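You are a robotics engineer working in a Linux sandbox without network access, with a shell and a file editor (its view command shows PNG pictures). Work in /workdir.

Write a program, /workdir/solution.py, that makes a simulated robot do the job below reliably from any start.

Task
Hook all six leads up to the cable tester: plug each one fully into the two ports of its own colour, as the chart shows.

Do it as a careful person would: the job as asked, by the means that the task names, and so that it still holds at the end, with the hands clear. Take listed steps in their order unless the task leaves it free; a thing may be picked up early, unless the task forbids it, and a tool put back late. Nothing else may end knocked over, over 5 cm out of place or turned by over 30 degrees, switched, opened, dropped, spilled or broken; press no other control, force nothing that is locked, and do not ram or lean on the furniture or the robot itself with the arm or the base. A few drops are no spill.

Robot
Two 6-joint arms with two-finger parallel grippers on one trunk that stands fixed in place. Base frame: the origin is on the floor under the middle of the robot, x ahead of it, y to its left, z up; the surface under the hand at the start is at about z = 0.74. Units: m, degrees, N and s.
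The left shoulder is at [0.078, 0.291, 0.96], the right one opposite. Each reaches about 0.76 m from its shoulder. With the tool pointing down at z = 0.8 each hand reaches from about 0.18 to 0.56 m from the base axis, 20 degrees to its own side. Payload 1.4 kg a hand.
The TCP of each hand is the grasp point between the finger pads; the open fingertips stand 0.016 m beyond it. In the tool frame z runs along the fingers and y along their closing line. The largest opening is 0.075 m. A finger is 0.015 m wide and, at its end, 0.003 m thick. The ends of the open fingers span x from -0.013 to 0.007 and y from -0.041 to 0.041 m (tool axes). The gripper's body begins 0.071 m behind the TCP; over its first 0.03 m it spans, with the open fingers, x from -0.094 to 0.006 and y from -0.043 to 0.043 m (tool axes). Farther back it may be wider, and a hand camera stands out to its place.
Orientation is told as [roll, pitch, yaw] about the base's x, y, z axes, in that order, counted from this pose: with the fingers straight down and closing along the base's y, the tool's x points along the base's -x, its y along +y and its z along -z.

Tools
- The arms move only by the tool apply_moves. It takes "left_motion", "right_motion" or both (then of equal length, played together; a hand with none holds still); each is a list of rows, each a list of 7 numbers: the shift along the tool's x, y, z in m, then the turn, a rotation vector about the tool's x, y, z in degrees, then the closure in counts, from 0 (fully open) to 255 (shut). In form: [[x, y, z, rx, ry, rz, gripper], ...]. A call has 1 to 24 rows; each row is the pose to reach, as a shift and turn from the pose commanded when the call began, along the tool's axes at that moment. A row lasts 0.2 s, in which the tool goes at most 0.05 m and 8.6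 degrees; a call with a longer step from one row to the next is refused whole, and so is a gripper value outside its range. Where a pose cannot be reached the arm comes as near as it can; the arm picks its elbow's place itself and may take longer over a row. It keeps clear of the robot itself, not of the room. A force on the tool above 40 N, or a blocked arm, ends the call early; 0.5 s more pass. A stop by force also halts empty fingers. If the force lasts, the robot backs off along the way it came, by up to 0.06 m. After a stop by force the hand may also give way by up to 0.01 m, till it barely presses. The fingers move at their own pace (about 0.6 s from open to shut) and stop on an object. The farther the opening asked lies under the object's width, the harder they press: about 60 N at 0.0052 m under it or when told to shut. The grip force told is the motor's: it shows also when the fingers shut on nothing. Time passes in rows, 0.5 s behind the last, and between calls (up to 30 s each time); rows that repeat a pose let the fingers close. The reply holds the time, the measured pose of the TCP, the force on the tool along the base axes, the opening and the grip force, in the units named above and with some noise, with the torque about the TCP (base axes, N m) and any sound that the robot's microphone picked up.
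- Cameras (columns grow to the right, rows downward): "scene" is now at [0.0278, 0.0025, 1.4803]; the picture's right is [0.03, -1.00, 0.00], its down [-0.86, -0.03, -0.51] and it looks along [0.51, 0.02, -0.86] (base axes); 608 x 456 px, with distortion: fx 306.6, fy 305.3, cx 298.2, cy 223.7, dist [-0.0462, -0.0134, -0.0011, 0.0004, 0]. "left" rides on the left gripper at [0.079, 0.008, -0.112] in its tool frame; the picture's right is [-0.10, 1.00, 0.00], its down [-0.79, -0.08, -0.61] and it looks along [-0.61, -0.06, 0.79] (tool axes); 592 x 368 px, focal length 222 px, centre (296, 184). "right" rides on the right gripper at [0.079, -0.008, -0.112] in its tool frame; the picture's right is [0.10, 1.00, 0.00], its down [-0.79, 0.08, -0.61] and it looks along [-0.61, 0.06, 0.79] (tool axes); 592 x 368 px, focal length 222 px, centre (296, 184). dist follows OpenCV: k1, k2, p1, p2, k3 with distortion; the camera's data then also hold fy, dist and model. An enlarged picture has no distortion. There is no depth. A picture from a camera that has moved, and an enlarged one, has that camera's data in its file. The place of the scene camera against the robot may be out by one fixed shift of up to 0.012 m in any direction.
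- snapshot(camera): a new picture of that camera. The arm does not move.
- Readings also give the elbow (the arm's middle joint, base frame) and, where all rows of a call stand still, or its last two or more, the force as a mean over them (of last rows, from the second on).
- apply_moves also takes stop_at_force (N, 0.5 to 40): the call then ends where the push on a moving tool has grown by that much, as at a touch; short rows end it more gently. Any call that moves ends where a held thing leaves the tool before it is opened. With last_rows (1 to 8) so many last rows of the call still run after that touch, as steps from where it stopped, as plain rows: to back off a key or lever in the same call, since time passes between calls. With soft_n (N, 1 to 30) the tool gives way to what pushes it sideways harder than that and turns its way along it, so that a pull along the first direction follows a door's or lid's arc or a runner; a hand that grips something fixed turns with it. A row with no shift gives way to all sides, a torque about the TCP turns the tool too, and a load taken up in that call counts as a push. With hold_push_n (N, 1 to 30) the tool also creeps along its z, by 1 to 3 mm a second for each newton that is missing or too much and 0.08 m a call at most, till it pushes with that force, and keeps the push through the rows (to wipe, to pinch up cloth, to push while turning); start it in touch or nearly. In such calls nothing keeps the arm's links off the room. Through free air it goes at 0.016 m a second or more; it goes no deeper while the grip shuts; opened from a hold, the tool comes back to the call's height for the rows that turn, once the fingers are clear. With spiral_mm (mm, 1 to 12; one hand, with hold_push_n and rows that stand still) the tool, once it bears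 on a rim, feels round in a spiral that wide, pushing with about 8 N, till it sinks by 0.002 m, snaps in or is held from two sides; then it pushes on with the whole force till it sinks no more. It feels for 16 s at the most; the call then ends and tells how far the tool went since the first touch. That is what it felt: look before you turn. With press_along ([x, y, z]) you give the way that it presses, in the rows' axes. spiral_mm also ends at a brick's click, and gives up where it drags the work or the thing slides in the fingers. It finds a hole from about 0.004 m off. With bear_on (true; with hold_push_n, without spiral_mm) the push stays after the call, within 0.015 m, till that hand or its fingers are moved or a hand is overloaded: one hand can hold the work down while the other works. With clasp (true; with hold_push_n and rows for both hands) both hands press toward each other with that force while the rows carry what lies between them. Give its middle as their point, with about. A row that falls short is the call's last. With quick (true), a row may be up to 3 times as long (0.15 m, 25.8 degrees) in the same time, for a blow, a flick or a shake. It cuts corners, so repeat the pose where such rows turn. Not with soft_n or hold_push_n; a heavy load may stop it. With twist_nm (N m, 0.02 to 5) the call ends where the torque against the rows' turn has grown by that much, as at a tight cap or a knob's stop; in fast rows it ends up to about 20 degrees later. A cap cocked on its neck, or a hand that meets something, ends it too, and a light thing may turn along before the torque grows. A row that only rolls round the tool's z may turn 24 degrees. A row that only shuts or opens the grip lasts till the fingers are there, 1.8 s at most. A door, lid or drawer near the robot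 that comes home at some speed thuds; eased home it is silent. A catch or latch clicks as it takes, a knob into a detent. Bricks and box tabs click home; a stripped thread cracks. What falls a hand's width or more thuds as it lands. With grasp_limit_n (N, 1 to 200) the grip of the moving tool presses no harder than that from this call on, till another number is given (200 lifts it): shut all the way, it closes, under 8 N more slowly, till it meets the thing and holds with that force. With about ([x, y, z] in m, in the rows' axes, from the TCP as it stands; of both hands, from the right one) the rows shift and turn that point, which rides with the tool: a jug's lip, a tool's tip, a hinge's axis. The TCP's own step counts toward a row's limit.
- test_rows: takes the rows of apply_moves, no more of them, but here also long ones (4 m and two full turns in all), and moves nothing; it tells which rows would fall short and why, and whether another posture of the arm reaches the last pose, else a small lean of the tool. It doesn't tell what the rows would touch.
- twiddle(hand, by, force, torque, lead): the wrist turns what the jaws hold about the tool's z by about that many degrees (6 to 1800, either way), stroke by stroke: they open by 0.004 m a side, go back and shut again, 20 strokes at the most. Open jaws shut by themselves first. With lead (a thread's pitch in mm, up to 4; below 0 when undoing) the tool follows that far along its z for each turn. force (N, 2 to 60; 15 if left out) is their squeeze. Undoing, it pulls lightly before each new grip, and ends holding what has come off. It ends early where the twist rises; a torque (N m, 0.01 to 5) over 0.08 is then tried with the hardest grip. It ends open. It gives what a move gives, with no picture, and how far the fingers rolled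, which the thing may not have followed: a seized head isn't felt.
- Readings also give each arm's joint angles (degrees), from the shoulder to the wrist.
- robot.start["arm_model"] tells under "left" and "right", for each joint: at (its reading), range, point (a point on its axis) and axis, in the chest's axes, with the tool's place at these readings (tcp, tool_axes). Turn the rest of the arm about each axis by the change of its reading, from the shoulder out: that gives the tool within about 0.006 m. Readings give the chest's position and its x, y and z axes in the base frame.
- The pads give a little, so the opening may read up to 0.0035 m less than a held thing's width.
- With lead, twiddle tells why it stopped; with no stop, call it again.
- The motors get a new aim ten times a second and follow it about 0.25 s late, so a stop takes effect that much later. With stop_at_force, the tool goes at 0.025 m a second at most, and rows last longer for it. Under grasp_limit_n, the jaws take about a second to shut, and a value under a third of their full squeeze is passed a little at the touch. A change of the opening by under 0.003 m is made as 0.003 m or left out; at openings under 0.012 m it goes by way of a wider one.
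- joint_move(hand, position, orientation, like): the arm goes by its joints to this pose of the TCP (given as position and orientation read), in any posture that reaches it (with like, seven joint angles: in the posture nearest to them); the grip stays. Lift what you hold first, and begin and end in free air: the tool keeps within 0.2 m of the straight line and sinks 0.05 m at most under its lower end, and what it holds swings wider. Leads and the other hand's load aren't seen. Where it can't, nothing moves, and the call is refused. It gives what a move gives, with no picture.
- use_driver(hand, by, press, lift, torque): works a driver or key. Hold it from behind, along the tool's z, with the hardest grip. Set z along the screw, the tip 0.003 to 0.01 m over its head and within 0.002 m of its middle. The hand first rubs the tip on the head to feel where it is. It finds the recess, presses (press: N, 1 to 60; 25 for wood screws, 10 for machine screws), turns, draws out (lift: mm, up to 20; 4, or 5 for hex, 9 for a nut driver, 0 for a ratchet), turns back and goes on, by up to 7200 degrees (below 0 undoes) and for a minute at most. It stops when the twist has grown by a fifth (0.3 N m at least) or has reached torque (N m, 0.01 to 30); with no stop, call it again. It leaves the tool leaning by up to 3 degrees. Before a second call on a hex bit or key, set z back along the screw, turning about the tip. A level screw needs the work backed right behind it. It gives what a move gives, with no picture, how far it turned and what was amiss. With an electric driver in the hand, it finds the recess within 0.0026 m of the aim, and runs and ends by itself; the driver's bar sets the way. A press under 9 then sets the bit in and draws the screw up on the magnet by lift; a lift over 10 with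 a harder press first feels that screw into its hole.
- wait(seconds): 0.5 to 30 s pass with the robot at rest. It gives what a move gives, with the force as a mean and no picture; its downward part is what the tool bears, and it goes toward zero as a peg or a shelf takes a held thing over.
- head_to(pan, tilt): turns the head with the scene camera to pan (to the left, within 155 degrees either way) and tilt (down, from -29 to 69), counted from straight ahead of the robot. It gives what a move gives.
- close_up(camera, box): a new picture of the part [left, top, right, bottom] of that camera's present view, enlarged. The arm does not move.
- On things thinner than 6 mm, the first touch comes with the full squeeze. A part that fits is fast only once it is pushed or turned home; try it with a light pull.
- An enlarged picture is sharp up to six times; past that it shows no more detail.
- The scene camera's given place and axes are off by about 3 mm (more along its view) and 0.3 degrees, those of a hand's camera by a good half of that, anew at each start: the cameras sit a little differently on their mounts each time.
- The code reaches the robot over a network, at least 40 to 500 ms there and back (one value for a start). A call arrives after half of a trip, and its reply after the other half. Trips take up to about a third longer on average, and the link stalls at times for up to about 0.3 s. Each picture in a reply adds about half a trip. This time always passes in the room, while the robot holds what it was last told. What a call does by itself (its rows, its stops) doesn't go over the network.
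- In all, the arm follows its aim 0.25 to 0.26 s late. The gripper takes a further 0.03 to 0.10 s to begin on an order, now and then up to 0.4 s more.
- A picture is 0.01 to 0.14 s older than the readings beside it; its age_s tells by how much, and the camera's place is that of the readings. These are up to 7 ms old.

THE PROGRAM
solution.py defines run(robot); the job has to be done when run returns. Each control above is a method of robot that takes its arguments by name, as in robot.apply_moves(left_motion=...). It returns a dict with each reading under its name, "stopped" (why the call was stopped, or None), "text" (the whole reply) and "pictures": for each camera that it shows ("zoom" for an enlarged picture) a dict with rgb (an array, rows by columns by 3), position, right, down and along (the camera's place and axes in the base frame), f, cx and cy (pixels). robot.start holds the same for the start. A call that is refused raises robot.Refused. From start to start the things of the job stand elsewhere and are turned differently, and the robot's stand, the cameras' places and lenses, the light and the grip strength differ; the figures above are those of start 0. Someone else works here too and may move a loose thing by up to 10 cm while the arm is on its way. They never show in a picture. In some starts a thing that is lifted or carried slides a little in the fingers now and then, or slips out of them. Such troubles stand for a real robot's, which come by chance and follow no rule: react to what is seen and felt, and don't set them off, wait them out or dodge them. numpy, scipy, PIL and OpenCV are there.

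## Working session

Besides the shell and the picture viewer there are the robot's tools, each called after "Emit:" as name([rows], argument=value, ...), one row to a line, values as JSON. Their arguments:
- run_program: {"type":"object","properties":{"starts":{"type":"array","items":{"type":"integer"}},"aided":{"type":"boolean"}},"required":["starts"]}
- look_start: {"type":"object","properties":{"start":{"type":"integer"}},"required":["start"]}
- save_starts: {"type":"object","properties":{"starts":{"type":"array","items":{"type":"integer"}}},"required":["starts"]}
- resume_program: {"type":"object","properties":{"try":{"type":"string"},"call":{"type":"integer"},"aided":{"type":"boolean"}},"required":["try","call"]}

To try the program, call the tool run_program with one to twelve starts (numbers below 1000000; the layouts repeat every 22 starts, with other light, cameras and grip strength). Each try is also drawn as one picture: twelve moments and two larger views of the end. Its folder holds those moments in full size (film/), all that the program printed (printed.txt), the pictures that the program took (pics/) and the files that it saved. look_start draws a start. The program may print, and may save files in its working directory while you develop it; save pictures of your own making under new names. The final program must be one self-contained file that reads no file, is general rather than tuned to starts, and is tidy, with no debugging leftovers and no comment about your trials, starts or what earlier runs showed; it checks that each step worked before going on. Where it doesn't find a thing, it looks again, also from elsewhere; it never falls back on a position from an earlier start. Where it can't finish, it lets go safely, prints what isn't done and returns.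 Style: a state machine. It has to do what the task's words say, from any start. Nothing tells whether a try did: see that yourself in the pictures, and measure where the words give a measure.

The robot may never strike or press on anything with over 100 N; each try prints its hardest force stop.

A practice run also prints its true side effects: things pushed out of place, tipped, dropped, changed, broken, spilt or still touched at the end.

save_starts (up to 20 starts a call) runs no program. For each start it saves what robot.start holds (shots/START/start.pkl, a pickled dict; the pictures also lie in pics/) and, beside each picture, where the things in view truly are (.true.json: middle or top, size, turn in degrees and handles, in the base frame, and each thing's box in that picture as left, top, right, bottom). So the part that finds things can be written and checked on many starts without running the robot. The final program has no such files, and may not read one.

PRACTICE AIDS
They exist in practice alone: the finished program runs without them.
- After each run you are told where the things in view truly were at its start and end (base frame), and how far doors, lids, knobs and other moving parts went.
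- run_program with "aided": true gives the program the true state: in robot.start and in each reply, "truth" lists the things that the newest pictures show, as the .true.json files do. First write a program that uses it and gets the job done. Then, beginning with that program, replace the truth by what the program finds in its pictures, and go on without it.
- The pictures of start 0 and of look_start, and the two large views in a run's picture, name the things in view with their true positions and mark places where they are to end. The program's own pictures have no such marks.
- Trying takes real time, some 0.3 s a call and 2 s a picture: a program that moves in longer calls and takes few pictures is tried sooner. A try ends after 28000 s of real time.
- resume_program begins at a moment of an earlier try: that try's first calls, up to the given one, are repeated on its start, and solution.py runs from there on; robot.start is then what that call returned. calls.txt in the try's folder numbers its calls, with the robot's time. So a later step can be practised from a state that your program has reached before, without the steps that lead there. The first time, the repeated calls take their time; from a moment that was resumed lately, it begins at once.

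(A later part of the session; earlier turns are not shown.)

```bash
cd /workdir && cat src/50_*.py src/55_*.py src/60_*.py
```

```text
# --------------------------------------------------------------------------
# The arms. A hand's pose is that of its "pinch": the lowest corner of the
# fingertips, with x ahead and z up while the tool leans as it does for plugging.
# --------------------------------------------------------------------------

JOINTS = [0, 1, 3, 4, 5, 6]
FINGERS_DOWN = np.diag([-1.0, 1.0, -1.0])
LEAN = 40.0
PINCH = pose([0.007, 0.0, 0.016], (euler(pitch=-LEAN) @ FINGERS_DOWN).T)
FULL_OPENING = 0.075
DEAD_BAND = np.radians([0.21, 0.33, 0.1, 0.7, 0.55, 0.6])   # command to joint
BACKLASH = np.radians([0.15, 0, 0, 0, 0, 0])                # reading to joint
STIFFNESS = np.array([350, 350, 350, 12, 12, 12])           # N m per radian
LEAST_BEND = np.radians(27)                                 # of the elbow, for work
STAND = np.array([[-0.3, -0.55, 0.0], [0.2, 0.55, 0.865]])  # the robot's own, with a margin
SLACK_LIMIT = np.radians([1.2, 1.5, 1.5, 4, 4, 4])
FINGER = np.array([[-34, 17.5, 39.7], [-18.3, 7.7, 21.3], [-1.9, 2.9, 1.8], [0, 1.5, 0],
                   [1, -0.1, 1.2], [7.3, -0.2, 8.6], [8.9, 0.3, 39]]) * MM


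def finger_outline(opening):
    """The two fingers' edges as the hand's camera sees them."""
    chain = FINGER + [0, opening / 2, 0]
    return Outline([(a, b, "finger", "table", int(np.linalg.norm(b - a) / (1.5 * MM)) - 2)
                    for side in (chain, chain[::-1] * [1, -1, 1]) for a, b in zip(side[1:], side)])


class Link:
    """The robot, with its newest readings and the sounds that it has heard."""

    def __init__(self, robot):
        self.robot = robot
        self.readings = robot.start
        self.sounds = ""

    def call(self, control, **arguments):
        reply = getattr(self.robot, control)(**arguments)
        if "left_position" in reply:
            self.readings = reply
        self.sounds += str(reply.get("heard") or "")
        return reply

    def snapshot(self, camera):
        return View(self.call("snapshot", camera=camera)["pictures"][camera])

    def close_up(self, camera, box):
        return View(self.call("close_up", camera=camera, box=box)["pictures"]["zoom"])


class Chain:
    """An arm's kinematics: joint angles in radians to the pinch in the base frame."""

    def __init__(self, start, side):
        model = start["arm_model"][side]
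        chest = pose(start["chest position"], Rotation.from_matrix(np.array(start["chest axes"]).T).as_matrix())
        self.home = np.radians(model["at"])[JOINTS]
        self.limits = np.radians(model["range"])[JOINTS]
        self.limits[2, 0] = max(self.limits[2, 0], np.radians(16))
        self.points = apply(chest, np.array(model["point"])[JOINTS])
        self.axes = unit(np.array(model["axis"])[JOINTS] @ chest[:3, :3].T)
        tool = pose(model["tcp"], Rotation.from_matrix(np.array(model["tool_axes"]).T).as_matrix())
        self.end = chest @ tool @ PINCH

    def motion(self, joints):
        """The pinch's pose, and its motion along its own axes per turn of each joint."""
        frame, points, axes = np.eye(4), [], []
        for point, axis, turn in zip(self.points, self.axes, joints - self.home):
            points.append(apply(frame, point))
            axes.append(frame[:3, :3] @ axis)
            rotation = rot(axis * turn)
            frame = frame @ pose(point - rotation @ point, rotation)
        frame = frame @ self.end
        swing = np.cross(axes, frame[:3, 3] - np.array(points))
        return frame, np.hstack([swing @ frame[:3, :3], axes @ frame[:3, :3]]).T

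    def forward(self, joints):
        return self.motion(joints)[0]

    def facing(self, point):
        """A bent posture turned toward a point, for a search of joint angles to start from."""
        way = point - self.points[0]
        return np.r_[np.arctan2(way[1], way[0]) * self.axes[0, 2], np.radians([30, 80, 40, 90, 0])]

    def solve(self, target, seed):
        """Joint angles for a pose of the pinch, and whether they reach it."""
        joints, scale = np.array(seed), np.array([1, 1, 1, 0.2, 0.2, 0.2])
        for _ in range(25):
            frame, slope = self.motion(joints)
            miss, slope = offset(frame, target) * scale, slope * scale[:, None]
            if np.linalg.norm(miss) < 2e-5:
                break
            step = np.linalg.solve(slope.T @ slope + 1e-4 * np.eye(6), slope.T @ miss)
            joints = np.clip(joints + step * min(1, 0.3 / (np.abs(step).max() + 1e-12)), *self.limits.T)
        return joints, np.linalg.norm(miss) < 0.5 * MM


class Arm:
    """An arm that learns from its camera how its true pose differs from its readings."""

    def __init__(self, link, side):
        start = link.robot.start
        self.link, self.side = link, side
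        self.outward = 1 if side == "left" else -1
        self.chain = Chain(start, side)
        self.lens = View(start["pictures"][side])
        self.read_mount = inv(self.chain.end) @ self.lens.read
        self.mount = self.read_mount.copy()
        self.base = np.eye(4)
        self.errors = np.zeros(12)
        self.doubt = np.diag(np.r_[spread(7, 0.7), np.radians([2.5] * 6)] ** 2)
        self.play = np.zeros(6)
        self.joints = self.chain.home.copy()
        self.command = self.chain.home.copy()
        self.opening = FULL_OPENING

    # -- Where the hand is

    def reading(self, name):
        return self.link.readings[f"{self.side}_{name}"]

    def note_readings(self):
        """Returns the joint angles as read; the joints themselves trail them by their backlash."""
        tool = pose(self.reading("position"), euler(*self.reading("orientation")) @ FINGERS_DOWN)
        read = self.chain.solve(tool @ PINCH, np.radians(self.reading("joint angles"))[JOINTS])[0]
        self.joints = np.clip(self.joints, read - BACKLASH, read + BACKLASH)
        return read

    def note_view(self, view):
        read = self.chain.solve(view.read @ inv(self.read_mount), self.joints)[0]
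        self.joints = np.clip(self.joints, read - BACKLASH, read + BACKLASH)
        return view

    def modelled(self, joints, errors):
        return nudged(self.base, errors[:6]) @ self.chain.forward(joints + errors[6:])

    @property
    def pinch(self):
        return nudged(self.modelled(self.joints, self.errors), self.play)

    @property
    def camera(self):
        return self.pinch @ self.mount

    def joints_for(self, target, seed=None):
        """The readings at which the pinch truly has this pose, and whether there are any."""
        goal = inv(nudged(self.base, self.errors[:6])) @ target @ inv(nudged(np.eye(4), self.play))
        joints, reached = self.chain.solve(goal, self.joints if seed is None else seed)
        return joints - self.errors[6:], reached

    def reaches(self, target):
        """Whether the hand can work in this pose, with a bent elbow and clear of the robot's stand."""
        joints, reached = self.joints_for(target, self.chain.facing(apply(inv(self.base), target[:3, 3])))
        pinch = self.chain.forward(joints)
        camera = (pinch @ self.mount)[:3, 3]
        return (reached and joints[2] > LEAST_BEND and pinch[0, 3] > STAND[1, 0] + 0.04
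                and not np.all((STAND[0] < camera) & (camera < STAND[1])))

    def learn(self, seen, information):
        """Kalman update of the base and joint errors from a pose that the camera measured."""
        expected = self.modelled(self.joints, self.errors)
        slope = np.stack([offset(expected, self.modelled(self.joints, self.errors + d)) / 1e-5
                          for d in np.eye(12) * 1e-5], 1)
        slack = np.diag(spread(1.2, 0.2) ** 2)
        noise = np.linalg.inv(information + np.diag(spread(50, 20) ** -2.0)) + slack
        self.doubt += np.diag(np.r_[spread(0.1, 0.01), np.radians([0.02] * 6)] ** 2)
        gain = self.doubt @ slope.T @ np.linalg.inv(slope @ self.doubt @ slope.T + noise)
        self.errors += gain @ offset(expected, seen)
        self.doubt -= gain @ slope @ self.doubt
        self.play = slack @ np.linalg.solve(noise, offset(self.modelled(self.joints, self.errors), seen))

    def look(self, learn=True):
        """The pinch's pose by the ports in a new picture, or None if it shows too little of them."""
        view, prior = self.note_view(self.link.snapshot(self.side)), self.pinch
        unsure = self.doubt[11, 11] > np.radians(2) ** 2
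        doubt = spread(15, 5) if unsure else spread(5, 1.5)
        for search in ((True,) if unsure else (False, True)):
            start = search_camera(view, self.camera) @ inv(self.mount) if search else prior
            seen, information, agreeing = fit_edges([view], PORT_OUTLINE.find, lambda p: inv(p @ self.mount),
                                                    start, prior, doubt, (7, 4, 2))
            if len(agreeing) >= (150 if search else 70) and np.all(np.abs(offset(prior, seen)) < 3 * doubt):
                tag(prior=prior, seen=seen, n=len(agreeing), mount=self.mount)
                if search or np.abs(offset(prior, seen)[:3]).max() > 4 * MM: log("  look", search, len(agreeing), show(offset(prior, seen)))
                if learn:
                    self.learn(seen, information)
                return self.pinch if learn else seen
        log("  look failed", len(agreeing), show(prior))
        return None

    def zoom(self, point, power):
        """A close-up round a point given in the pinch's frame."""
        box = self.lens.box_around(self.lens.project(apply(inv(self.mount), point)), power)
        return self.note_view(self.link.close_up(self.side, box))

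    def find_mount(self):
        """Finds the camera's true place on the hand from the outline of the open fingers."""
        outline = finger_outline(self.reading("gripper_width"))
        pixels, normals = outline.seen(self.lens, inv(self.read_mount))
        view = self.link.close_up(self.side, self.lens.box_around(pixels.mean(0), 2.2))
        choices = pose_grid([span(0.008, 0.001), span(0.008, 0.001), span(0.008, 0.002)], [0, 0, 0]) @ inv(self.read_mount)
        pixels, light = view.project_each(choices, outline.points), log_colour(view.rgb.mean(2))
        contrast = sample(light, pixels + 3 * normals) - sample(light, pixels - 3 * normals)
        start = inv(choices[np.argmax(np.clip(contrast, 0, 0.6).sum(1))])
        mount, _, agreeing = fit_edges([view], outline.find, inv, start, self.read_mount, spread(4, 0.1), (4, 2))
        log("mount", self.side, show(offset(self.read_mount, mount)), len(agreeing), len(outline.points))
        if len(agreeing) < 0.6 * len(outline.points):
            return False
        self.mount = mount
        return True

    # -- Moving

    def play_rows(self, commands):
        """Commands these joint angles in steps that the robot accepts. False if it fell short."""
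        path, last = [], self.command
        for command in commands:
            step = offset(self.chain.forward(last), self.chain.forward(command))
            count = int(max(np.linalg.norm(step[:3]) / 0.04, np.degrees(np.linalg.norm(step[3:])) / 8.0)) + 1
            path += list(np.linspace(last, command, count + 1)[1:])
            last = command
        closure = float(255 * np.clip(1 - self.opening / FULL_OPENING, 0, 1))
        for first in range(0, len(path), 24):
            part = path[first:first + 24]
            origin, *tools = (self.chain.forward(command) @ inv(PINCH) for command in [self.command] + part)
            steps = [offset(origin, tool) for tool in tools]
            rows = [[*map(float, step[:3]), *map(float, np.degrees(step[3:])), closure] for step in steps]
            reply = self.link.call("apply_moves", **{f"{self.side}_motion": rows})
            stopped = reply["stopped"] or "out of reach" in reply["text"]
            for command in part:
                self.joints = np.clip(self.joints, command - DEAD_BAND, command + DEAD_BAND)
            read = self.note_readings()
            self.command = read if stopped else part[-1]
            if stopped:
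                return False
        return True

    def follow(self, targets, loads=None):
        """Goes through true poses, one to a row, each with a force and torque to exert there."""
        commands, last = [], self.joints
        lead = np.clip(self.command - self.joints, -DEAD_BAND, DEAD_BAND)
        for target, load in zip(targets, np.zeros((len(targets), 6)) if loads is None else loads):
            goal = self.joints_for(target, last)[0]
            lead = np.clip(lead + 6 * (goal - last), -DEAD_BAND, DEAD_BAND)
            commands.append(goal + lead + self.chain.motion(goal)[1].T @ load / STIFFNESS)
            last = goal
        return self.play_rows(commands)

    def move(self, *targets, pace=0.03):
        """Moves the pinch in straight lines through true poses and lets it settle."""
        path, last = [], self.pinch
        for target in targets:
            step = offset(last, target)
            count = int(max(np.linalg.norm(step[:3]), 0.25 * np.linalg.norm(step[3:])) / pace) + 1
            path += [nudged(last, step * (i + 1) / count) for i in range(count)]
            last = target
        return self.follow(path + path[-1:])

    def grip(self, opening):
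        self.opening = opening
        self.play_rows([self.command])

    def take_up_slack(self):
        """In free air the joints are near the robot's command, so a kept one that is far off is stale."""
        if np.any(np.abs(self.command - self.joints) > SLACK_LIMIT):
            log("  SLACK", np.degrees(self.command - self.joints))
            self.command = self.joints.copy()

    def swing_to(self, aim):
        """Goes by the joints to a pose of the base frame."""
        tool, joints = aim @ inv(PINCH), self.chain.solve(aim, self.chain.facing(aim[:3, 3]))[0]
        stopped = self.link.call("joint_move", hand=self.side, position=tool[:3, 3].tolist(),
                                 orientation=angles(tool[:3, :3] @ FINGERS_DOWN).tolist(),
                                 like=np.insert(np.degrees(joints), 2, 0.0).tolist())["stopped"]
        read = self.note_readings()
        self.command = read if stopped else joints
        return not stopped

    def park(self):
        return self.swing_to(pose([0.25, 0.5 * self.outward, 1.0], euler(pitch=LEAN)))


# --------------------------------------------------------------------------
# The table from above: where the cables and the loose plugs lie
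# --------------------------------------------------------------------------

CELL = 1.25 * MM
MAP_CORNER = np.array([0.1, 0.58])
MAP_CELLS = (384, 928)
MAP_HEIGHT = 6.5 * MM
STRIDE = 5 * MM


def map_points(cells):
    """World x and y of map cells given as column and row."""
    return MAP_CORNER - np.asarray(cells)[..., ::-1] * CELL


def map_cells(points):
    return (MAP_CORNER - np.asarray(points)[..., :2])[..., ::-1] / CELL


def along_line(points, stride):
    """Points at even strides along a polyline."""
    run = np.r_[0, np.cumsum(np.linalg.norm(np.diff(points, axis=0), axis=1))]
    return np.stack([np.interp(np.arange(0, run[-1] + stride, stride), run, column) for column in points.T], 1)


def patch(xs, ys):
    """The points of a level grid."""
    return np.stack(np.meshgrid(xs, ys, [0.0], indexing="ij"), -1).reshape(-1, 3)


def against_table(rgb, known):
    """Log colours less those of the bare table near by, which takes out light and cast."""
    logs = log_colour(rgb)
    soft = cv2.GaussianBlur(logs, (0, 0), 1.2)
    rough = cv2.morphologyEx(soft, cv2.MORPH_GRADIENT, np.ones((11, 11))).max(2)
    odd = soft - np.median(soft[known], axis=0)
    bare = known & (rough < 0.16) & (np.ptp(odd, axis=2) < 0.1) & (np.abs(odd).max(2) < 0.5)
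    sums = cv2.resize(np.dstack([logs, np.ones_like(rough)]) * (bare[..., None] + np.float32(1e-4)), None,
                      fx=0.25, fy=0.25, interpolation=cv2.INTER_AREA)
    sums = cv2.GaussianBlur(sums, (0, 0), 4) + 0.2 * cv2.GaussianBlur(sums, (0, 0), 14)
    return logs - cv2.resize(sums[..., :3] / sums[..., 3:], rough.shape[::-1])


def without_specks(layer, cells):
    """What is left of a layer when all that is narrower than so many cells is taken out."""
    return cv2.morphologyEx(layer, cv2.MORPH_OPEN, np.ones((cells | 1, cells | 1)))


class TableMap:
    """For each lead's colour, how much each spot of the table looks like it."""

    def __init__(self, views, to_camera, base):
        self.camera = inv(to_camera)[:3, 3]
        cells = np.stack(np.meshgrid(np.arange(MAP_CELLS[1]), np.arange(MAP_CELLS[0])), -1)
        points = apply(to_camera, np.dstack([map_points(cells), np.full(MAP_CELLS, MAP_HEIGHT)]))
        table = np.ones(MAP_CELLS, np.float32)
        for block in [box_block(box) for box in BOXES] + [BEHIND_BOXES]:
            self.blank(table, corners(block + np.array([[-3], [3]]) * MM))
        self.blank(table, apply(base, patch(*STAND.T[:2]) + TABLE_HEIGHT * UP))
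        relative, depth = np.zeros(MAP_CELLS + (3,), np.float32), np.zeros(MAP_CELLS)
        for view in views:
            pixels = view.project(points)
            margin = np.minimum(pixels, view.size - 1 - pixels).min(2) * table
            better = margin > depth
            if better.any():
                relative[better] = against_table(sample(view.rgb, pixels), margin > 0)[better]
                depth[better] = margin[better]
        relative = cv2.GaussianBlur(relative, (0, 0), 0.6)
        rgb = np.exp(relative + log_colour(PAINT["table"])) - 12
        self.rgb = rgb  # DEV
        self.likeness = {colour: hue_likeness(rgb, colour) for colour in ("red", "blue", "yellow", "green")}
        plain = 1 - ramp(sum(self.likeness.values()), 0, 0.5)
        red, blue = relative[..., 0], relative[..., 2]
        self.likeness["white"] = plain * np.minimum(ramp(blue, 0.02, 0.14), ramp(blue - red, 0.03, 0.09))
        glossy = np.minimum(ramp(-red, 0.2, 0.4), ramp(blue - red, 0.08, 0.15))
        self.likeness["black"] = plain * np.maximum(ramp(-relative.max(2), 0.5, 0.8), without_specks(glossy, 5))
        for likeness in self.likeness.values():
            likeness -= without_specks(likeness, 32)

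    def along_sight(self, points, height):
        """The points moved along the camera's rays to another height."""
        rays = points - self.camera
        return self.camera + rays * ((height - self.camera[2]) / rays[..., 2])[..., None]

    def blank(self, layer, points):
        """Clears the part of a map layer that a convex thing with these corners hides."""
        cells = map_cells(self.along_sight(points, MAP_HEIGHT)).round().astype(np.int32)
        cv2.fillConvexPoly(layer, cv2.convexHull(cells), 0)

    def cover(self, colours, points):
        """How much each point is covered by a lead of one of these colours."""
        return sample(np.max([self.likeness[colour] for colour in colours], axis=0), map_cells(points))

    def as_seen(self, kind, middles):
        """The frames of plugs with these middles, stretched as the slanting view stretches them."""
        ray = middles[0, :3, 3] - self.camera
        slant = np.abs(ray @ middles[:, :3, :2] / ray[2])
        wider = np.hypot(1, slant[:, 1]) if kind.is_round else 1 + 0.8 * slant[:, 1] * kind.height / kind.width
        frames = middles.copy()
        frames[:, :3, :2] *= np.c_[1 + 0.7 * slant[:, 0] * kind.height / kind.length, wider][:, None]
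        return frames @ pose(-kind.middle)

    def match(self, likeness, hiding, kind, middles):
        """How well a plug lying at each of these poses explains the map; 1 at best."""
        frames = self.as_seen(kind, middles)

        def look(xs, ys, layer=likeness):
            return sample(layer, map_cells(apply_each(frames, patch(xs, ys)))).reshape(-1, len(xs), len(ys))

        along, behind = np.linspace(1.5 * MM - kind.length, -1.5 * MM, 9), -kind.length - np.arange(4, 17, 3) * MM
        across, flanks = np.array([-1, 0, 1]) * (kind.width / 2 - MM), np.array([-1, 1]) * (kind.width / 2 + 2 * MM)
        body = np.minimum(look(along, across) + 0.6 * look(along, across, hiding), 1)
        return (0.5 * body.min(2).mean(1) + 0.3 * body.mean((1, 2)) + 0.2 * look(behind, [0]).mean((1, 2))
                - 0.4 * look(along, flanks).mean((1, 2)) - 0.3 * look([2 * MM, 5 * MM, 9 * MM], across).mean((1, 2))
                - 0.15 * look(behind[:2], 0.85 * flanks).mean((1, 2)))

    def hiding(self, colour):
        """Where other leads may hide this one."""
        return np.max([self.likeness[other] for other in COLOURS if other != colour], axis=0)

    def plugs(self, colour, seated_in):
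        """The loose plugs of this colour, each as its pose and its cable, the clearest first."""
        kind, likeness, hiding, found = PLUGS[colour], self.likeness[colour].copy(), self.hiding(colour), []
        for box in seated_in:
            self.blank(likeness, corners(plug_block(colour, box)))
        for _ in range(6):
            _, thickest, _, cell = cv2.minMaxLoc(cv2.GaussianBlur(likeness, (0, 0), 5 * MM / CELL))
            if thickest < 0.4:
                break
            middle = pose([*map_points(cell), kind.height / 2])
            for grid in (pose_grid([span(0.015, 0.003), span(0.015, 0.003), 0], [0, 0, span(90, 10)]),
                         pose_grid([span(0.007, 0.001), span(0.002, 0.0005), 0],
                                   [0, 0, np.r_[span(9, 1.5), 180 + span(9, 1.5)]])):
                scores = self.match(likeness, hiding, kind, middle @ grid)
                middle = middle @ grid[np.argmax(scores)]
            body = patch(span(0.5, 0.1) * kind.length, span(0.4, 0.2) * kind.width)
            if scores.max() > 0.4 and sample(likeness, map_cells(apply(middle, body))).mean() > 0.45:
                plug = middle @ pose(-kind.middle)
                cable = self.trace(colour, apply(plug, kind.tail), heading(plug) + 180)
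                found.append((scores.max() + 0.3 * ramp(len(cable) * STRIDE, 0.02, 0.1), plug, cable))
            self.blank(likeness, apply(middle, body * [1.3, 1.8, 1]))
        self.__dict__.setdefault("scores", {})[colour] = sorted((round(float(f[0]), 2) for f in found), reverse=True)  # DEV
        return [entry[1:] for entry in sorted(found, key=lambda entry: -entry[0]) if entry[0] > 0.7]

    def trace(self, colour, start, bearing):
        """Follows a cable from a point, also beneath other cables. Gives points STRIDE apart."""
        own = cv2.GaussianBlur(self.likeness[colour], (0, 0), 1.0)
        hiding = cv2.dilate(self.hiding(colour), np.ones((3, 3)))
        worth = np.maximum(np.minimum(4 * own - 1, 0.6 + 0.4 * own), 1.05 * hiding - 1)
        turns = np.radians(span(24, 4))
        paths, ways, scores = np.array([[start[:2]]]), np.radians([bearing]), np.zeros(1)
        best, best_score = paths[0], -np.inf
        for _ in range(int(CABLE_LENGTH / STRIDE)):
            ways = (ways[:, None] + turns).ravel()
            points = np.repeat(paths[:, -1], len(turns), axis=0) + STRIDE * np.c_[np.cos(ways), np.sin(ways)]
            scores = (scores[:, None] - 4 * turns ** 2).ravel() + sample(worth, map_cells(points))
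            order = np.argsort(-scores)
            distinct = np.unique(np.c_[points / (1.5 * MM), ways / 0.14][order].round(), axis=0, return_index=True)[1]
            keep = order[np.sort(distinct)[:50]]
            paths = np.concatenate([paths[keep // len(turns)], points[keep, None]], axis=1)
            ways, scores = ways[keep], scores[keep]
            if scores[0] > best_score:
                best, best_score = paths[0], scores[0]
            elif scores[0] < best_score - 5:
                break
        return best

    def crossings(self, colour, cable, others):
        """The points of a traced cable at which a lead of one of the other colours lies on it."""
        if len(cable) < 2 or not others:
            return np.zeros((0, 2))
        points = along_line(cable, CELL)
        normals = unit(np.gradient(points, axis=0)[:, ::-1] * [1, -1])
        hidden = self.cover([colour], points[:, None] + span(2.5 * MM, CELL)[:, None] * normals[:, None]).max(1) < 0.3
        return points[hidden & (self.cover(others, points) > 0.7)]


class Head:
    """The scene camera, tied to the world frame by the ports that it sees."""

    def __init__(self, link):
        self.link = link
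        self.view = self.fronts = self.base = None

    def find_tester(self, pan, tilt):
        self.link.call("head_to", pan=pan, tilt=tilt)
        view = self.link.snapshot("scene")
        guess = pose([0.55, 0.0, TABLE_HEIGHT])
        for grid in (pose_grid([span(0.2, 0.01), span(0.36, 0.012), 0], [0, 0, span(12, 4)]),
                     pose_grid([span(0.024, 0.003), span(0.015, 0.003), 0], [0, 0, span(5, 0.5)])):
            guess = (guess @ grid)[best_panel_pose(view, inv(view.read) @ guess @ grid)]
        to_camera = inv(view.read) @ guess
        zooms = [self.link.close_up("scene", view.box_around(view.project(apply(to_camera, [0, y, 0.045])), 4.2))
                 for y in BOXES.values()]
        tester, _, agreeing = fit_edges(zooms, PORT_OUTLINE.find, lambda p: inv(view.read) @ p, guess, guess,
                                        spread(15, [0.4, 0.3, 3]), (12, 7, 4, 2))
        log("tester", show(tester), len(agreeing))
        tag(base=inv(tester))
        if min((agreeing[:, 1] > 0).sum(), (agreeing[:, 1] < 0).sum()) < 120:
            return False
        self.view, self.fronts, self.base = view, dict(zip(BOXES, zooms)), inv(tester)
        return True

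    def survey(self, wide=False):
        """Maps the table before the ports from close-ups, or if wide all of it that the map holds."""
        to_camera = inv(self.base @ self.view.read)
        spots = patch([-0.06, -0.26], [-0.42, -0.14, 0.14, 0.42]) if wide else patch([-0.15], [-0.3, 0, 0.3])
        views = [self.link.close_up("scene", self.view.box_around(pixel, self.view.size[0] / self.view.focal[0] * 1.5))
                 for pixel in self.view.project(apply(to_camera, spots))]
        tag(to_camera=to_camera, views=len(views), base=self.base)
        return TableMap(views, to_camera, self.base)

    def plug_gap(self, colour, box):
        """How far a plug stands off its port in the newest look at the tester; infinite if none is there."""
        grid = pose_grid([np.arange(-PLUGS[colour].pin, 3 * MM, 0.5 * MM), span(MM, 0.5 * MM), 0], [0, 0, span(3, 1.5)])
        plug, score = Silhouette(colour).search(self.fronts[box], inv(self.base @ self.view.read),
                                                pose(PORTS[colour, box]), grid)
        log("   gap", colour, box, -plug[0, 3] / MM, score)
        return -plug[0, 3] if score > 0.38 else np.inf
```

```bash
cd /workdir && cat src/70_*.py
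```

```text
# --------------------------------------------------------------------------
# Choosing the next move. A "place" is a level pose on a plug or cable, with x
# toward the pin; a "stance" is the hand's pose in that frame.
# --------------------------------------------------------------------------

GRASP_BACK, GRASP_HEIGHT = 19 * MM, 2.5 * MM    # the pinch behind a body's front and over its underside
GRASP_ROOM = 16 * MM                            # how much wider than a thing the fingers open
SLACK_SPAN, TAUT_SPAN = 0.33, 0.42              # distances between the two plugs of a lead
HALF_LEAD = int(CABLE_LENGTH / STRIDE / 2) + 2
# The bow that a hooked-up lead makes, from a port: x, and y toward its other port.
BOW = np.array([[0, 0], [-46, 0], [-68, 7], [-90, 26], [-120, 62], [-150, 105], [-200, 175]]) * MM
PLUGGING_STANCES = [pose(rotation=euler(yaw=yaw)) for yaw in (0, 12, -12, 24, -24)]
STANCES = PLUGGING_STANCES + [pose(euler(yaw=yaw) @ [-pitch / 8 * MM, 0, 0], euler(0, pitch, yaw))
                              for yaw, pitch in ((0, 20), (0, 40), (180, 40), (180, 20), (180, 0))]


def hanging(count):
    """The heights along a cable that comes out of a seated plug."""
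    return np.interp(np.arange(count) * STRIDE, [0, 0.05, 0.2], [PORT_HEIGHT, 0.038, 0.015])


def bow_of(colour):
    return np.vstack([along_line(PORTS[colour, box][:2] + BOW * [1, -np.sign(middle)], STRIDE)
                      for box, middle in BOXES.items()])


def place_on(plug, kind):
    middle = apply(plug, [-GRASP_BACK, 0, 0])
    return level(middle, middle[2] - kind.height / 2 + GRASP_HEIGHT, heading(plug))


def places_along(line):
    ways = -np.gradient(line, axis=0)
    return np.array([level(point, 0.0, np.degrees(np.arctan2(way[1], way[0]))) for point, way in zip(line, ways)])


def slid(place, bearing, lengths):
    """The place moved by each of these lengths in one direction."""
    return np.array([shifted(place, length * euler(yaw=bearing)[:, 0]) for length in lengths])


def hand_points(opening):
    """Points on the fingers, under the gripper's body and under the camera, in the pinch's frame."""
    finger = np.vstack([np.array([[-55, 22, 67]]) * MM, FINGER, np.array([[12, 8, 90], [0, 1.5, 0]]) * MM])
    finger = along_line(finger, 6 * MM) + [0, opening / 2, 0]
    body = patch(np.linspace(-0.055, 0.021, 6), np.linspace(-0.043, 0.043, 9))
    body[:, 2] = 0.114 + 0.85 * body[:, 0]
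    camera = patch([-0.15, -0.135, -0.12], [-0.02, -0.007, 0.007, 0.02]) + [0, 0, 0.035]
    return np.vstack([finger, finger * [1, -1, 1], body, camera])


def hindrance(places, opening, nose, points):
    """From 0 to 1, how nearly things with these points get between the fingers or lie over the nose."""
    local = (np.vstack([points, [9, 9, 9]]) - places[:, None, :3, 3]) @ places[:, :3, :3]
    x, aside = local[..., 0], np.maximum(np.abs(local[..., 1]) - opening / 2, 0)
    caught = 1 - ramp(np.hypot(x, 1.5 * aside), 3 * MM, 16 * MM)
    overhead = (local[..., 2] > 10 * MM) & (x > 0) & (x < nose) & (aside == 0)
    return np.maximum(caught, 0.4 * overhead).max(1)


def nearest(points, others):
    """Each point's distance from the nearest of the others, seen from above."""
    others = np.vstack([np.reshape(others, (-1, 2)), [9, 9]])
    return np.linalg.norm(points[:, None, :2] - others, axis=2).min(1)


class End:
    """A loose end of a lead: the box it belongs in, its plug's pose if seen, and its cable from there."""

    def __init__(self, colour, box, plug, cable):
        self.colour, self.box, self.plug, self.cable = colour, box, plug, cable[:HALF_LEAD]
        self.name, self.mate_name = (colour, box), (colour, other_box(box))
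        self.kind, self.port, self.outward = PLUGS[colour], PORTS[colour, box], np.sign(BOXES[box])
        self.opening, self.nose = self.kind.width + GRASP_ROOM, GRASP_BACK + self.kind.pin
        self.place = None if plug is None else place_on(plug, self.kind)
        self.point = cable[0] if plug is None else self.place[:2, 3]
        self.distance = abs(self.point[1] - self.port[1])
        self.strand = np.c_[self.cable, np.full(len(self.cable), 3 * MM)]
        if plug is not None:
            body = patch(np.linspace(-self.kind.length, 4 * MM, 8), np.array([-0.4, 0.4]) * self.kind.width)
            self.strand = np.vstack([self.strand, apply(plug, body)])

    def room_inside(self, points):
        """How far points lie from the mate's port toward this end's own."""
        return (points[..., 1] - PORTS[self.mate_name][1]) * self.outward

    def hindrance(self, points):
        return hindrance(self.place[None], self.opening, self.nose, points)[0]


class Move:
    """An arm takes an end at a place, and plugs it in, lifts it to a spot, slides it or tugs its cable there."""

    def __init__(self, way, end, arm, stance, place, spot=None):
        self.way, self.end, self.arm, self.stance, self.place, self.spot = way, end, arm, stance, place, spot
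        self.opening = GRASP_ROOM if way == "tug" else end.opening


class Layout:
    """The loose ends and everything in their way, as one survey of the table shows them."""

    def __init__(self, table, seated):
        self.table, self.seated = table, seated
        self.ends, self.strands = {}, {}
        self.blocks = np.array([BEHIND_BOXES, *map(box_block, BOXES), *(plug_block(*name) for name in seated)])
        for colour in COLOURS:
            self.read_lead(colour)
        self.strands.update({name: end.strand for name, end in self.ends.items()})

    def read_lead(self, colour):
        table, tail = self.table, PLUGS[colour].tail
        filled = [box for box in BOXES if (colour, box) in self.seated]
        empty = [box for box in BOXES if box not in filled]
        found = table.plugs(colour, filled)[:len(empty)] if empty else []
        plugs, cables = [plug for plug, _ in found], [cable for _, cable in found]
        for box in filled:
            port = PORTS[colour, box]
            cables.append(table.trace(colour, table.along_sight(port + tail, MAP_HEIGHT), 180))
            near = cables[-1][:HALF_LEAD]
            strand = table.along_sight(np.c_[near, np.full(len(near), MAP_HEIGHT)], hanging(len(near)))
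            self.strands[colour, box] = np.vstack([np.linspace(port, port + tail, 9), strand])
        if len(cables) == 1 and len(cables[0]) > HALF_LEAD:
            cables.insert(len(plugs), cables[0][::-1])
            plugs.append(None)
        if len(plugs) == 2:
            # The plug from which the cable runs anticlockwise goes to the left box, which leaves no loop.
            ring = np.vstack([cables[0][:HALF_LEAD], cables[1][:HALF_LEAD][::-1]])
            if cv2.contourArea(ring.astype(np.float32), oriented=True) < 0:
                empty.reverse()
        for box, plug, cable in zip(empty, plugs, cables):
            self.ends[colour, box] = End(colour, box, plug, cable)

    def others(self, end):
        return np.vstack([np.zeros((0, 3))] + [points for name, points in self.strands.items() if name != end.name])

    def clearance(self, pinch, opening):
        """The hand's distance from the boxes and from the seated plugs."""
        points = apply(pinch, hand_points(opening))[:, None]
        return np.linalg.norm(points - np.clip(points, self.blocks[:, 0], self.blocks[:, 1]), axis=2).min()

    def neighbours(self, end):
        return [other for other in self.ends.values() if other.colour != end.colour]

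    def covered_by(self, end):
        """How many loose plugs would lie under this lead once it is hooked up."""
        bow = np.insert(bow_of(end.colour), 2, PORT_HEIGHT, axis=1)
        return sum(other.hindrance(bow) for other in self.neighbours(end) if other.plug is not None)

    def haul(self, end):
        """How far the loose leads that lie on this one would be dragged when it is hooked up."""
        cable = np.vstack([end.cable, self.strands[end.mate_name][:9:-1, :2]])
        crossings = self.table.crossings(end.colour, cable, {other.colour for other in self.neighbours(end)})
        return nearest(crossings, bow_of(end.colour)).max(initial=0)

    def passes_loose_plugs(self, end, goal):
        return any((other.point[1] - end.point[1]) * (other.point[1] - goal[1]) < 0 for other in self.neighbours(end))

    def retreat(self, end):
        """How far a plug has to be drawn back before it can be lifted without hooking a cable."""
        x, y, z = apply(inv(end.place), self.others(end)).T
        overhead = (z > 10 * MM) & (x > 0) & (np.abs(y) < end.opening / 2)
        return np.max(end.nose + 6 * MM - x[overhead], initial=0.012)


class Planner:
    """Picks the move that gets on with the job and least disturbs the leads that are still loose."""

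    def __init__(self, layout, arms, setbacks):
        self.layout, self.arms, self.setbacks = layout, arms, setbacks

    def best_move(self):
        ends = self.layout.ends.values()
        grips = {end.name: self.free_grips(end) for end in ends}
        ranked = sorted(ends, key=lambda end: self.cost(end, not grips[end.name]))
        log("  ranks", " ".join("%s-%s%s %.1f" % (e.colour[:3], e.box[0], "" if grips[e.name] else "!", self.cost(e, not grips[e.name])) for e in ranked))
        return next(filter(None, (self.move_for(end, grips[end.name]) for end in ranked)), None)

    # -- Which end is next

    def must_make_way(self, end):
        """Whether this end lies where its mate, which is nearer its port, would have to cross it."""
        mate = self.layout.ends.get(end.mate_name)
        return mate is not None and mate.distance < end.distance and end.room_inside(end.point) < 0.028

    def cost(self, end, stuck):
        """First the plugs near their ports, then their mates from the middle out, then the outlying leads."""
        layout, mate = self.layout, self.layout.ends.get(end.mate_name)
        cost = 0.5 * len(self.setbacks[end.name])
        if mate is None:
            return (cost + 1 + 6 * abs(PORTS[end.mate_name][1]) + min(12 * layout.haul(end), 1.3)
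                    + 0.3 * layout.covered_by(end) + 0.5 * stuck)
        near, far = sorted((end, mate), key=lambda either: either.distance)
        first = far if self.must_make_way(far) else near
        outlying = ramp(-far.room_inside(far.point), 0.02, 0.07)
        if stuck:
            return cost + 0.8 + 2.4 * outlying + (end is not first) * (1 - outlying)
        return cost + near.distance + abs(end.point[1]) + 4.2 * outlying + 6 * (end is not first)

    # -- How the hand can take it

    def can_stand(self, arm, pinch, opening):
        return self.layout.clearance(pinch, opening) > 3 * MM and arm.reaches(pinch)

    def grips(self, place, opening):
        """The arms and stances in which a place can be taken, the plainest first."""
        arms = sorted(self.arms, key=lambda arm: -arm.outward * (place[1, 3] - arm.base[1, 3]))
        return [(arm, stance) for stance in STANCES for arm in arms if self.can_stand(arm, place @ stance, opening)]

    def tries_at(self, end, point):
        """How often taking this end at this point has come to nothing."""
        return sum(np.linalg.norm(point - tried) < 0.012 for tried in self.setbacks[end.name])

    def free_grips(self, end):
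        if end.plug is None or self.tries_at(end, end.point) > 1 or end.hindrance(self.layout.others(end)) > 0.8:
            return []
        return self.grips(end.place, end.opening)

    def plugging_grips(self, end, place):
        home = pose(end.port - [GRASP_BACK - 8 * MM, 0, 5 * MM])
        arms = sorted(self.arms, key=lambda arm: -arm.outward * (end.port[1] - arm.base[1, 3]))
        arms = [arm for arm in arms if arm.reaches(home)]
        return ((arm, stance) for stance in PLUGGING_STANCES for arm in arms
                if self.can_stand(arm, place @ stance, end.opening))

    # -- Where it goes

    def move_for(self, end, grips):
        if not grips:
            return self.drag(end)
        if self.must_make_way(end):
            return self.lift(end, grips) or self.plug(end) or self.drag(end)
        return self.plug(end) or self.lift(end, grips) or self.drag(end)

    def anchor(self, end):
        mate = self.layout.ends.get(end.mate_name)
        return PORTS[end.mate_name][:2] if mate is None else mate.point

    def plug(self, end):
        grip = next(self.plugging_grips(end, end.place), None)
        if grip is None or np.linalg.norm(self.anchor(end) - end.port[:2]) > TAUT_SPAN:
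            return None
        return Move("plug", end, *grip, end.place)

    def reseat(self, name, gap):
        """Pushes home a plug that hangs part way out of its port."""
        end = End(*name, pose(PORTS[name] - [gap, 0, 0]), np.zeros((0, 2)))
        grip = next(self.plugging_grips(end, end.place), None)
        return grip and Move("reseat", end, *grip, end.place)

    def resting_spots(self, end):
        """Places for a plug between its ports, each turned as the springy cable will leave it there."""
        points = patch(np.arange(-0.26, -0.055, 0.015), span(0.36, 0.012))[:, :2]
        chords = points - self.anchor(end)
        spans = np.linalg.norm(chords, axis=1)
        usable = ((end.room_inside(points) > 0.045) & (spans < SLACK_SPAN) & (chords[:, 1] * end.outward > 0.04)
                  & (points[:, 0] + end.nose < -0.012))
        turns = np.arcsin(spans[usable] / (CABLE_LENGTH + 0.06)) - np.arcsin(chords[usable, 0] / spans[usable])
        return np.reshape([level(point, GRASP_HEIGHT, end.outward * np.clip(0.7 * np.degrees(turn), -20, 70))
                           for point, turn in zip(points[usable], turns)], (-1, 4, 4))

    def lift(self, end, grips, start=None):
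        """Lays a plug on a free spot, if possible one from which an arm can take it to its port."""
        spots, others = self.resting_spots(end), self.layout.others(end)
        points = spots[:, :2, 3]
        costs = 4 * np.linalg.norm(points - (end.point if start is None else start), axis=1)
        costs += 2 * (nearest(points, self.setbacks[end.name] + [end.point]) < 0.02)
        for ahead, weight in ((0, 2), (0.015, 1), (-0.015, 1), (-0.04, 0.6)):
            costs += weight * hindrance(spots @ pose([ahead, 0, 0]), end.opening + 8 * MM, end.nose, others)
        for crossing in self.layout.table.crossings(end.colour, end.cable, set(COLOURS) - {end.colour})[:1]:
            costs += 2 * ramp(unit(points - crossing) @ unit(crossing - end.point), -0.3, 0.3)
        best, least = None, 6.0
        for _ in range(min(40, len(spots))):
            spot, cost = spots[np.argmin(costs)], costs.min()
            if cost >= least:
                break
            grip = next((grip for grip in grips if self.can_stand(grip[0], spot @ grip[1], end.opening + 6 * MM)), None)
            if grip and not any(self.plugging_grips(end, shifted(spot, [0, -0.03 * end.outward, 0]))):
                cost += 1.0 if self.must_make_way(end) else 3.0
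                costs += (np.abs(points[:, 1] - spot[1, 3]) < 0.015) * 0.3
            if grip and cost < least:
                best, least = Move("lift", end, *grip, end.place, spot), cost
            costs += (np.linalg.norm(points - spot[:2, 3], axis=1) < 0.02) * 9
        return best

    def awkwardness(self, end, places):
        """How hard the plug would be to take at each of these places."""
        x, y = places[:, :2, 3].T
        return (1.5 * hindrance(places, end.opening + 0.015, end.nose, self.layout.others(end))
                + 1.5 * ramp(x, -0.09, -0.03) + ramp(-x, 0.2, 0.28) + ramp(np.abs(y), 0.36, 0.5))

    def drag(self, end):
        """Draws a plug that cannot be lifted as it lies into the open, by its body or by its cable."""
        others, lengths, choices = self.layout.others(end), np.arange(12) * 0.01, []
        takes = [("tug", GRASP_ROOM, 2 * i, place) for i, place in enumerate(places_along(end.cable)[::2]) if i]
        takes += [] if end.plug is None else [("slide", end.opening, 0, end.place)]
        for way, opening, index, place in takes:
            options = []
            for turn in span(150, 30) if way == "slide" else span(60, 30):
                spots = results = slid(place, heading(place) + 180 + turn, lengths)
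                blocked = hindrance(spots, opening, 0, others)
                if way == "slide":
                    costs = 0.5 * blocked[0] + 25 * np.maximum.accumulate(blocked) * np.maximum(lengths - 0.035, 0)
                else:
                    trail = np.vstack([end.point, end.cable[1:index], spots[:, :2, 3]])
                    results = places_along(along_line(trail, 0.01))[:len(lengths)]
                    costs = 3 * blocked[0] + 0.25 * np.cumsum(np.maximum.accumulate(blocked)) + abs(turn) / 200
                costs += self.awkwardness(end, results) + 3 * np.abs(lengths - 0.05)
                options.append((costs[3:].min(), spots[3 + np.argmin(costs[3:])]))
            handicap = 4 * index * STRIDE + 0.8 * self.tries_at(end, place[:2, 3])
            choices += [(cost + handicap, way, opening, index, place, spot) for cost, spot in options]
        grips = {}
        for cost, way, opening, index, place, spot in sorted(choices, key=lambda choice: choice[0]):
            if index not in grips:
                grips[index] = self.grips(place, opening + 4 * MM)
            for arm, stance in grips[index]:
                if self.can_stand(arm, spot @ stance, opening + 4 * MM):
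                    log("  drag cost", cost, index)
                    return Move(way, end, arm, stance, place, spot)
        return None
```

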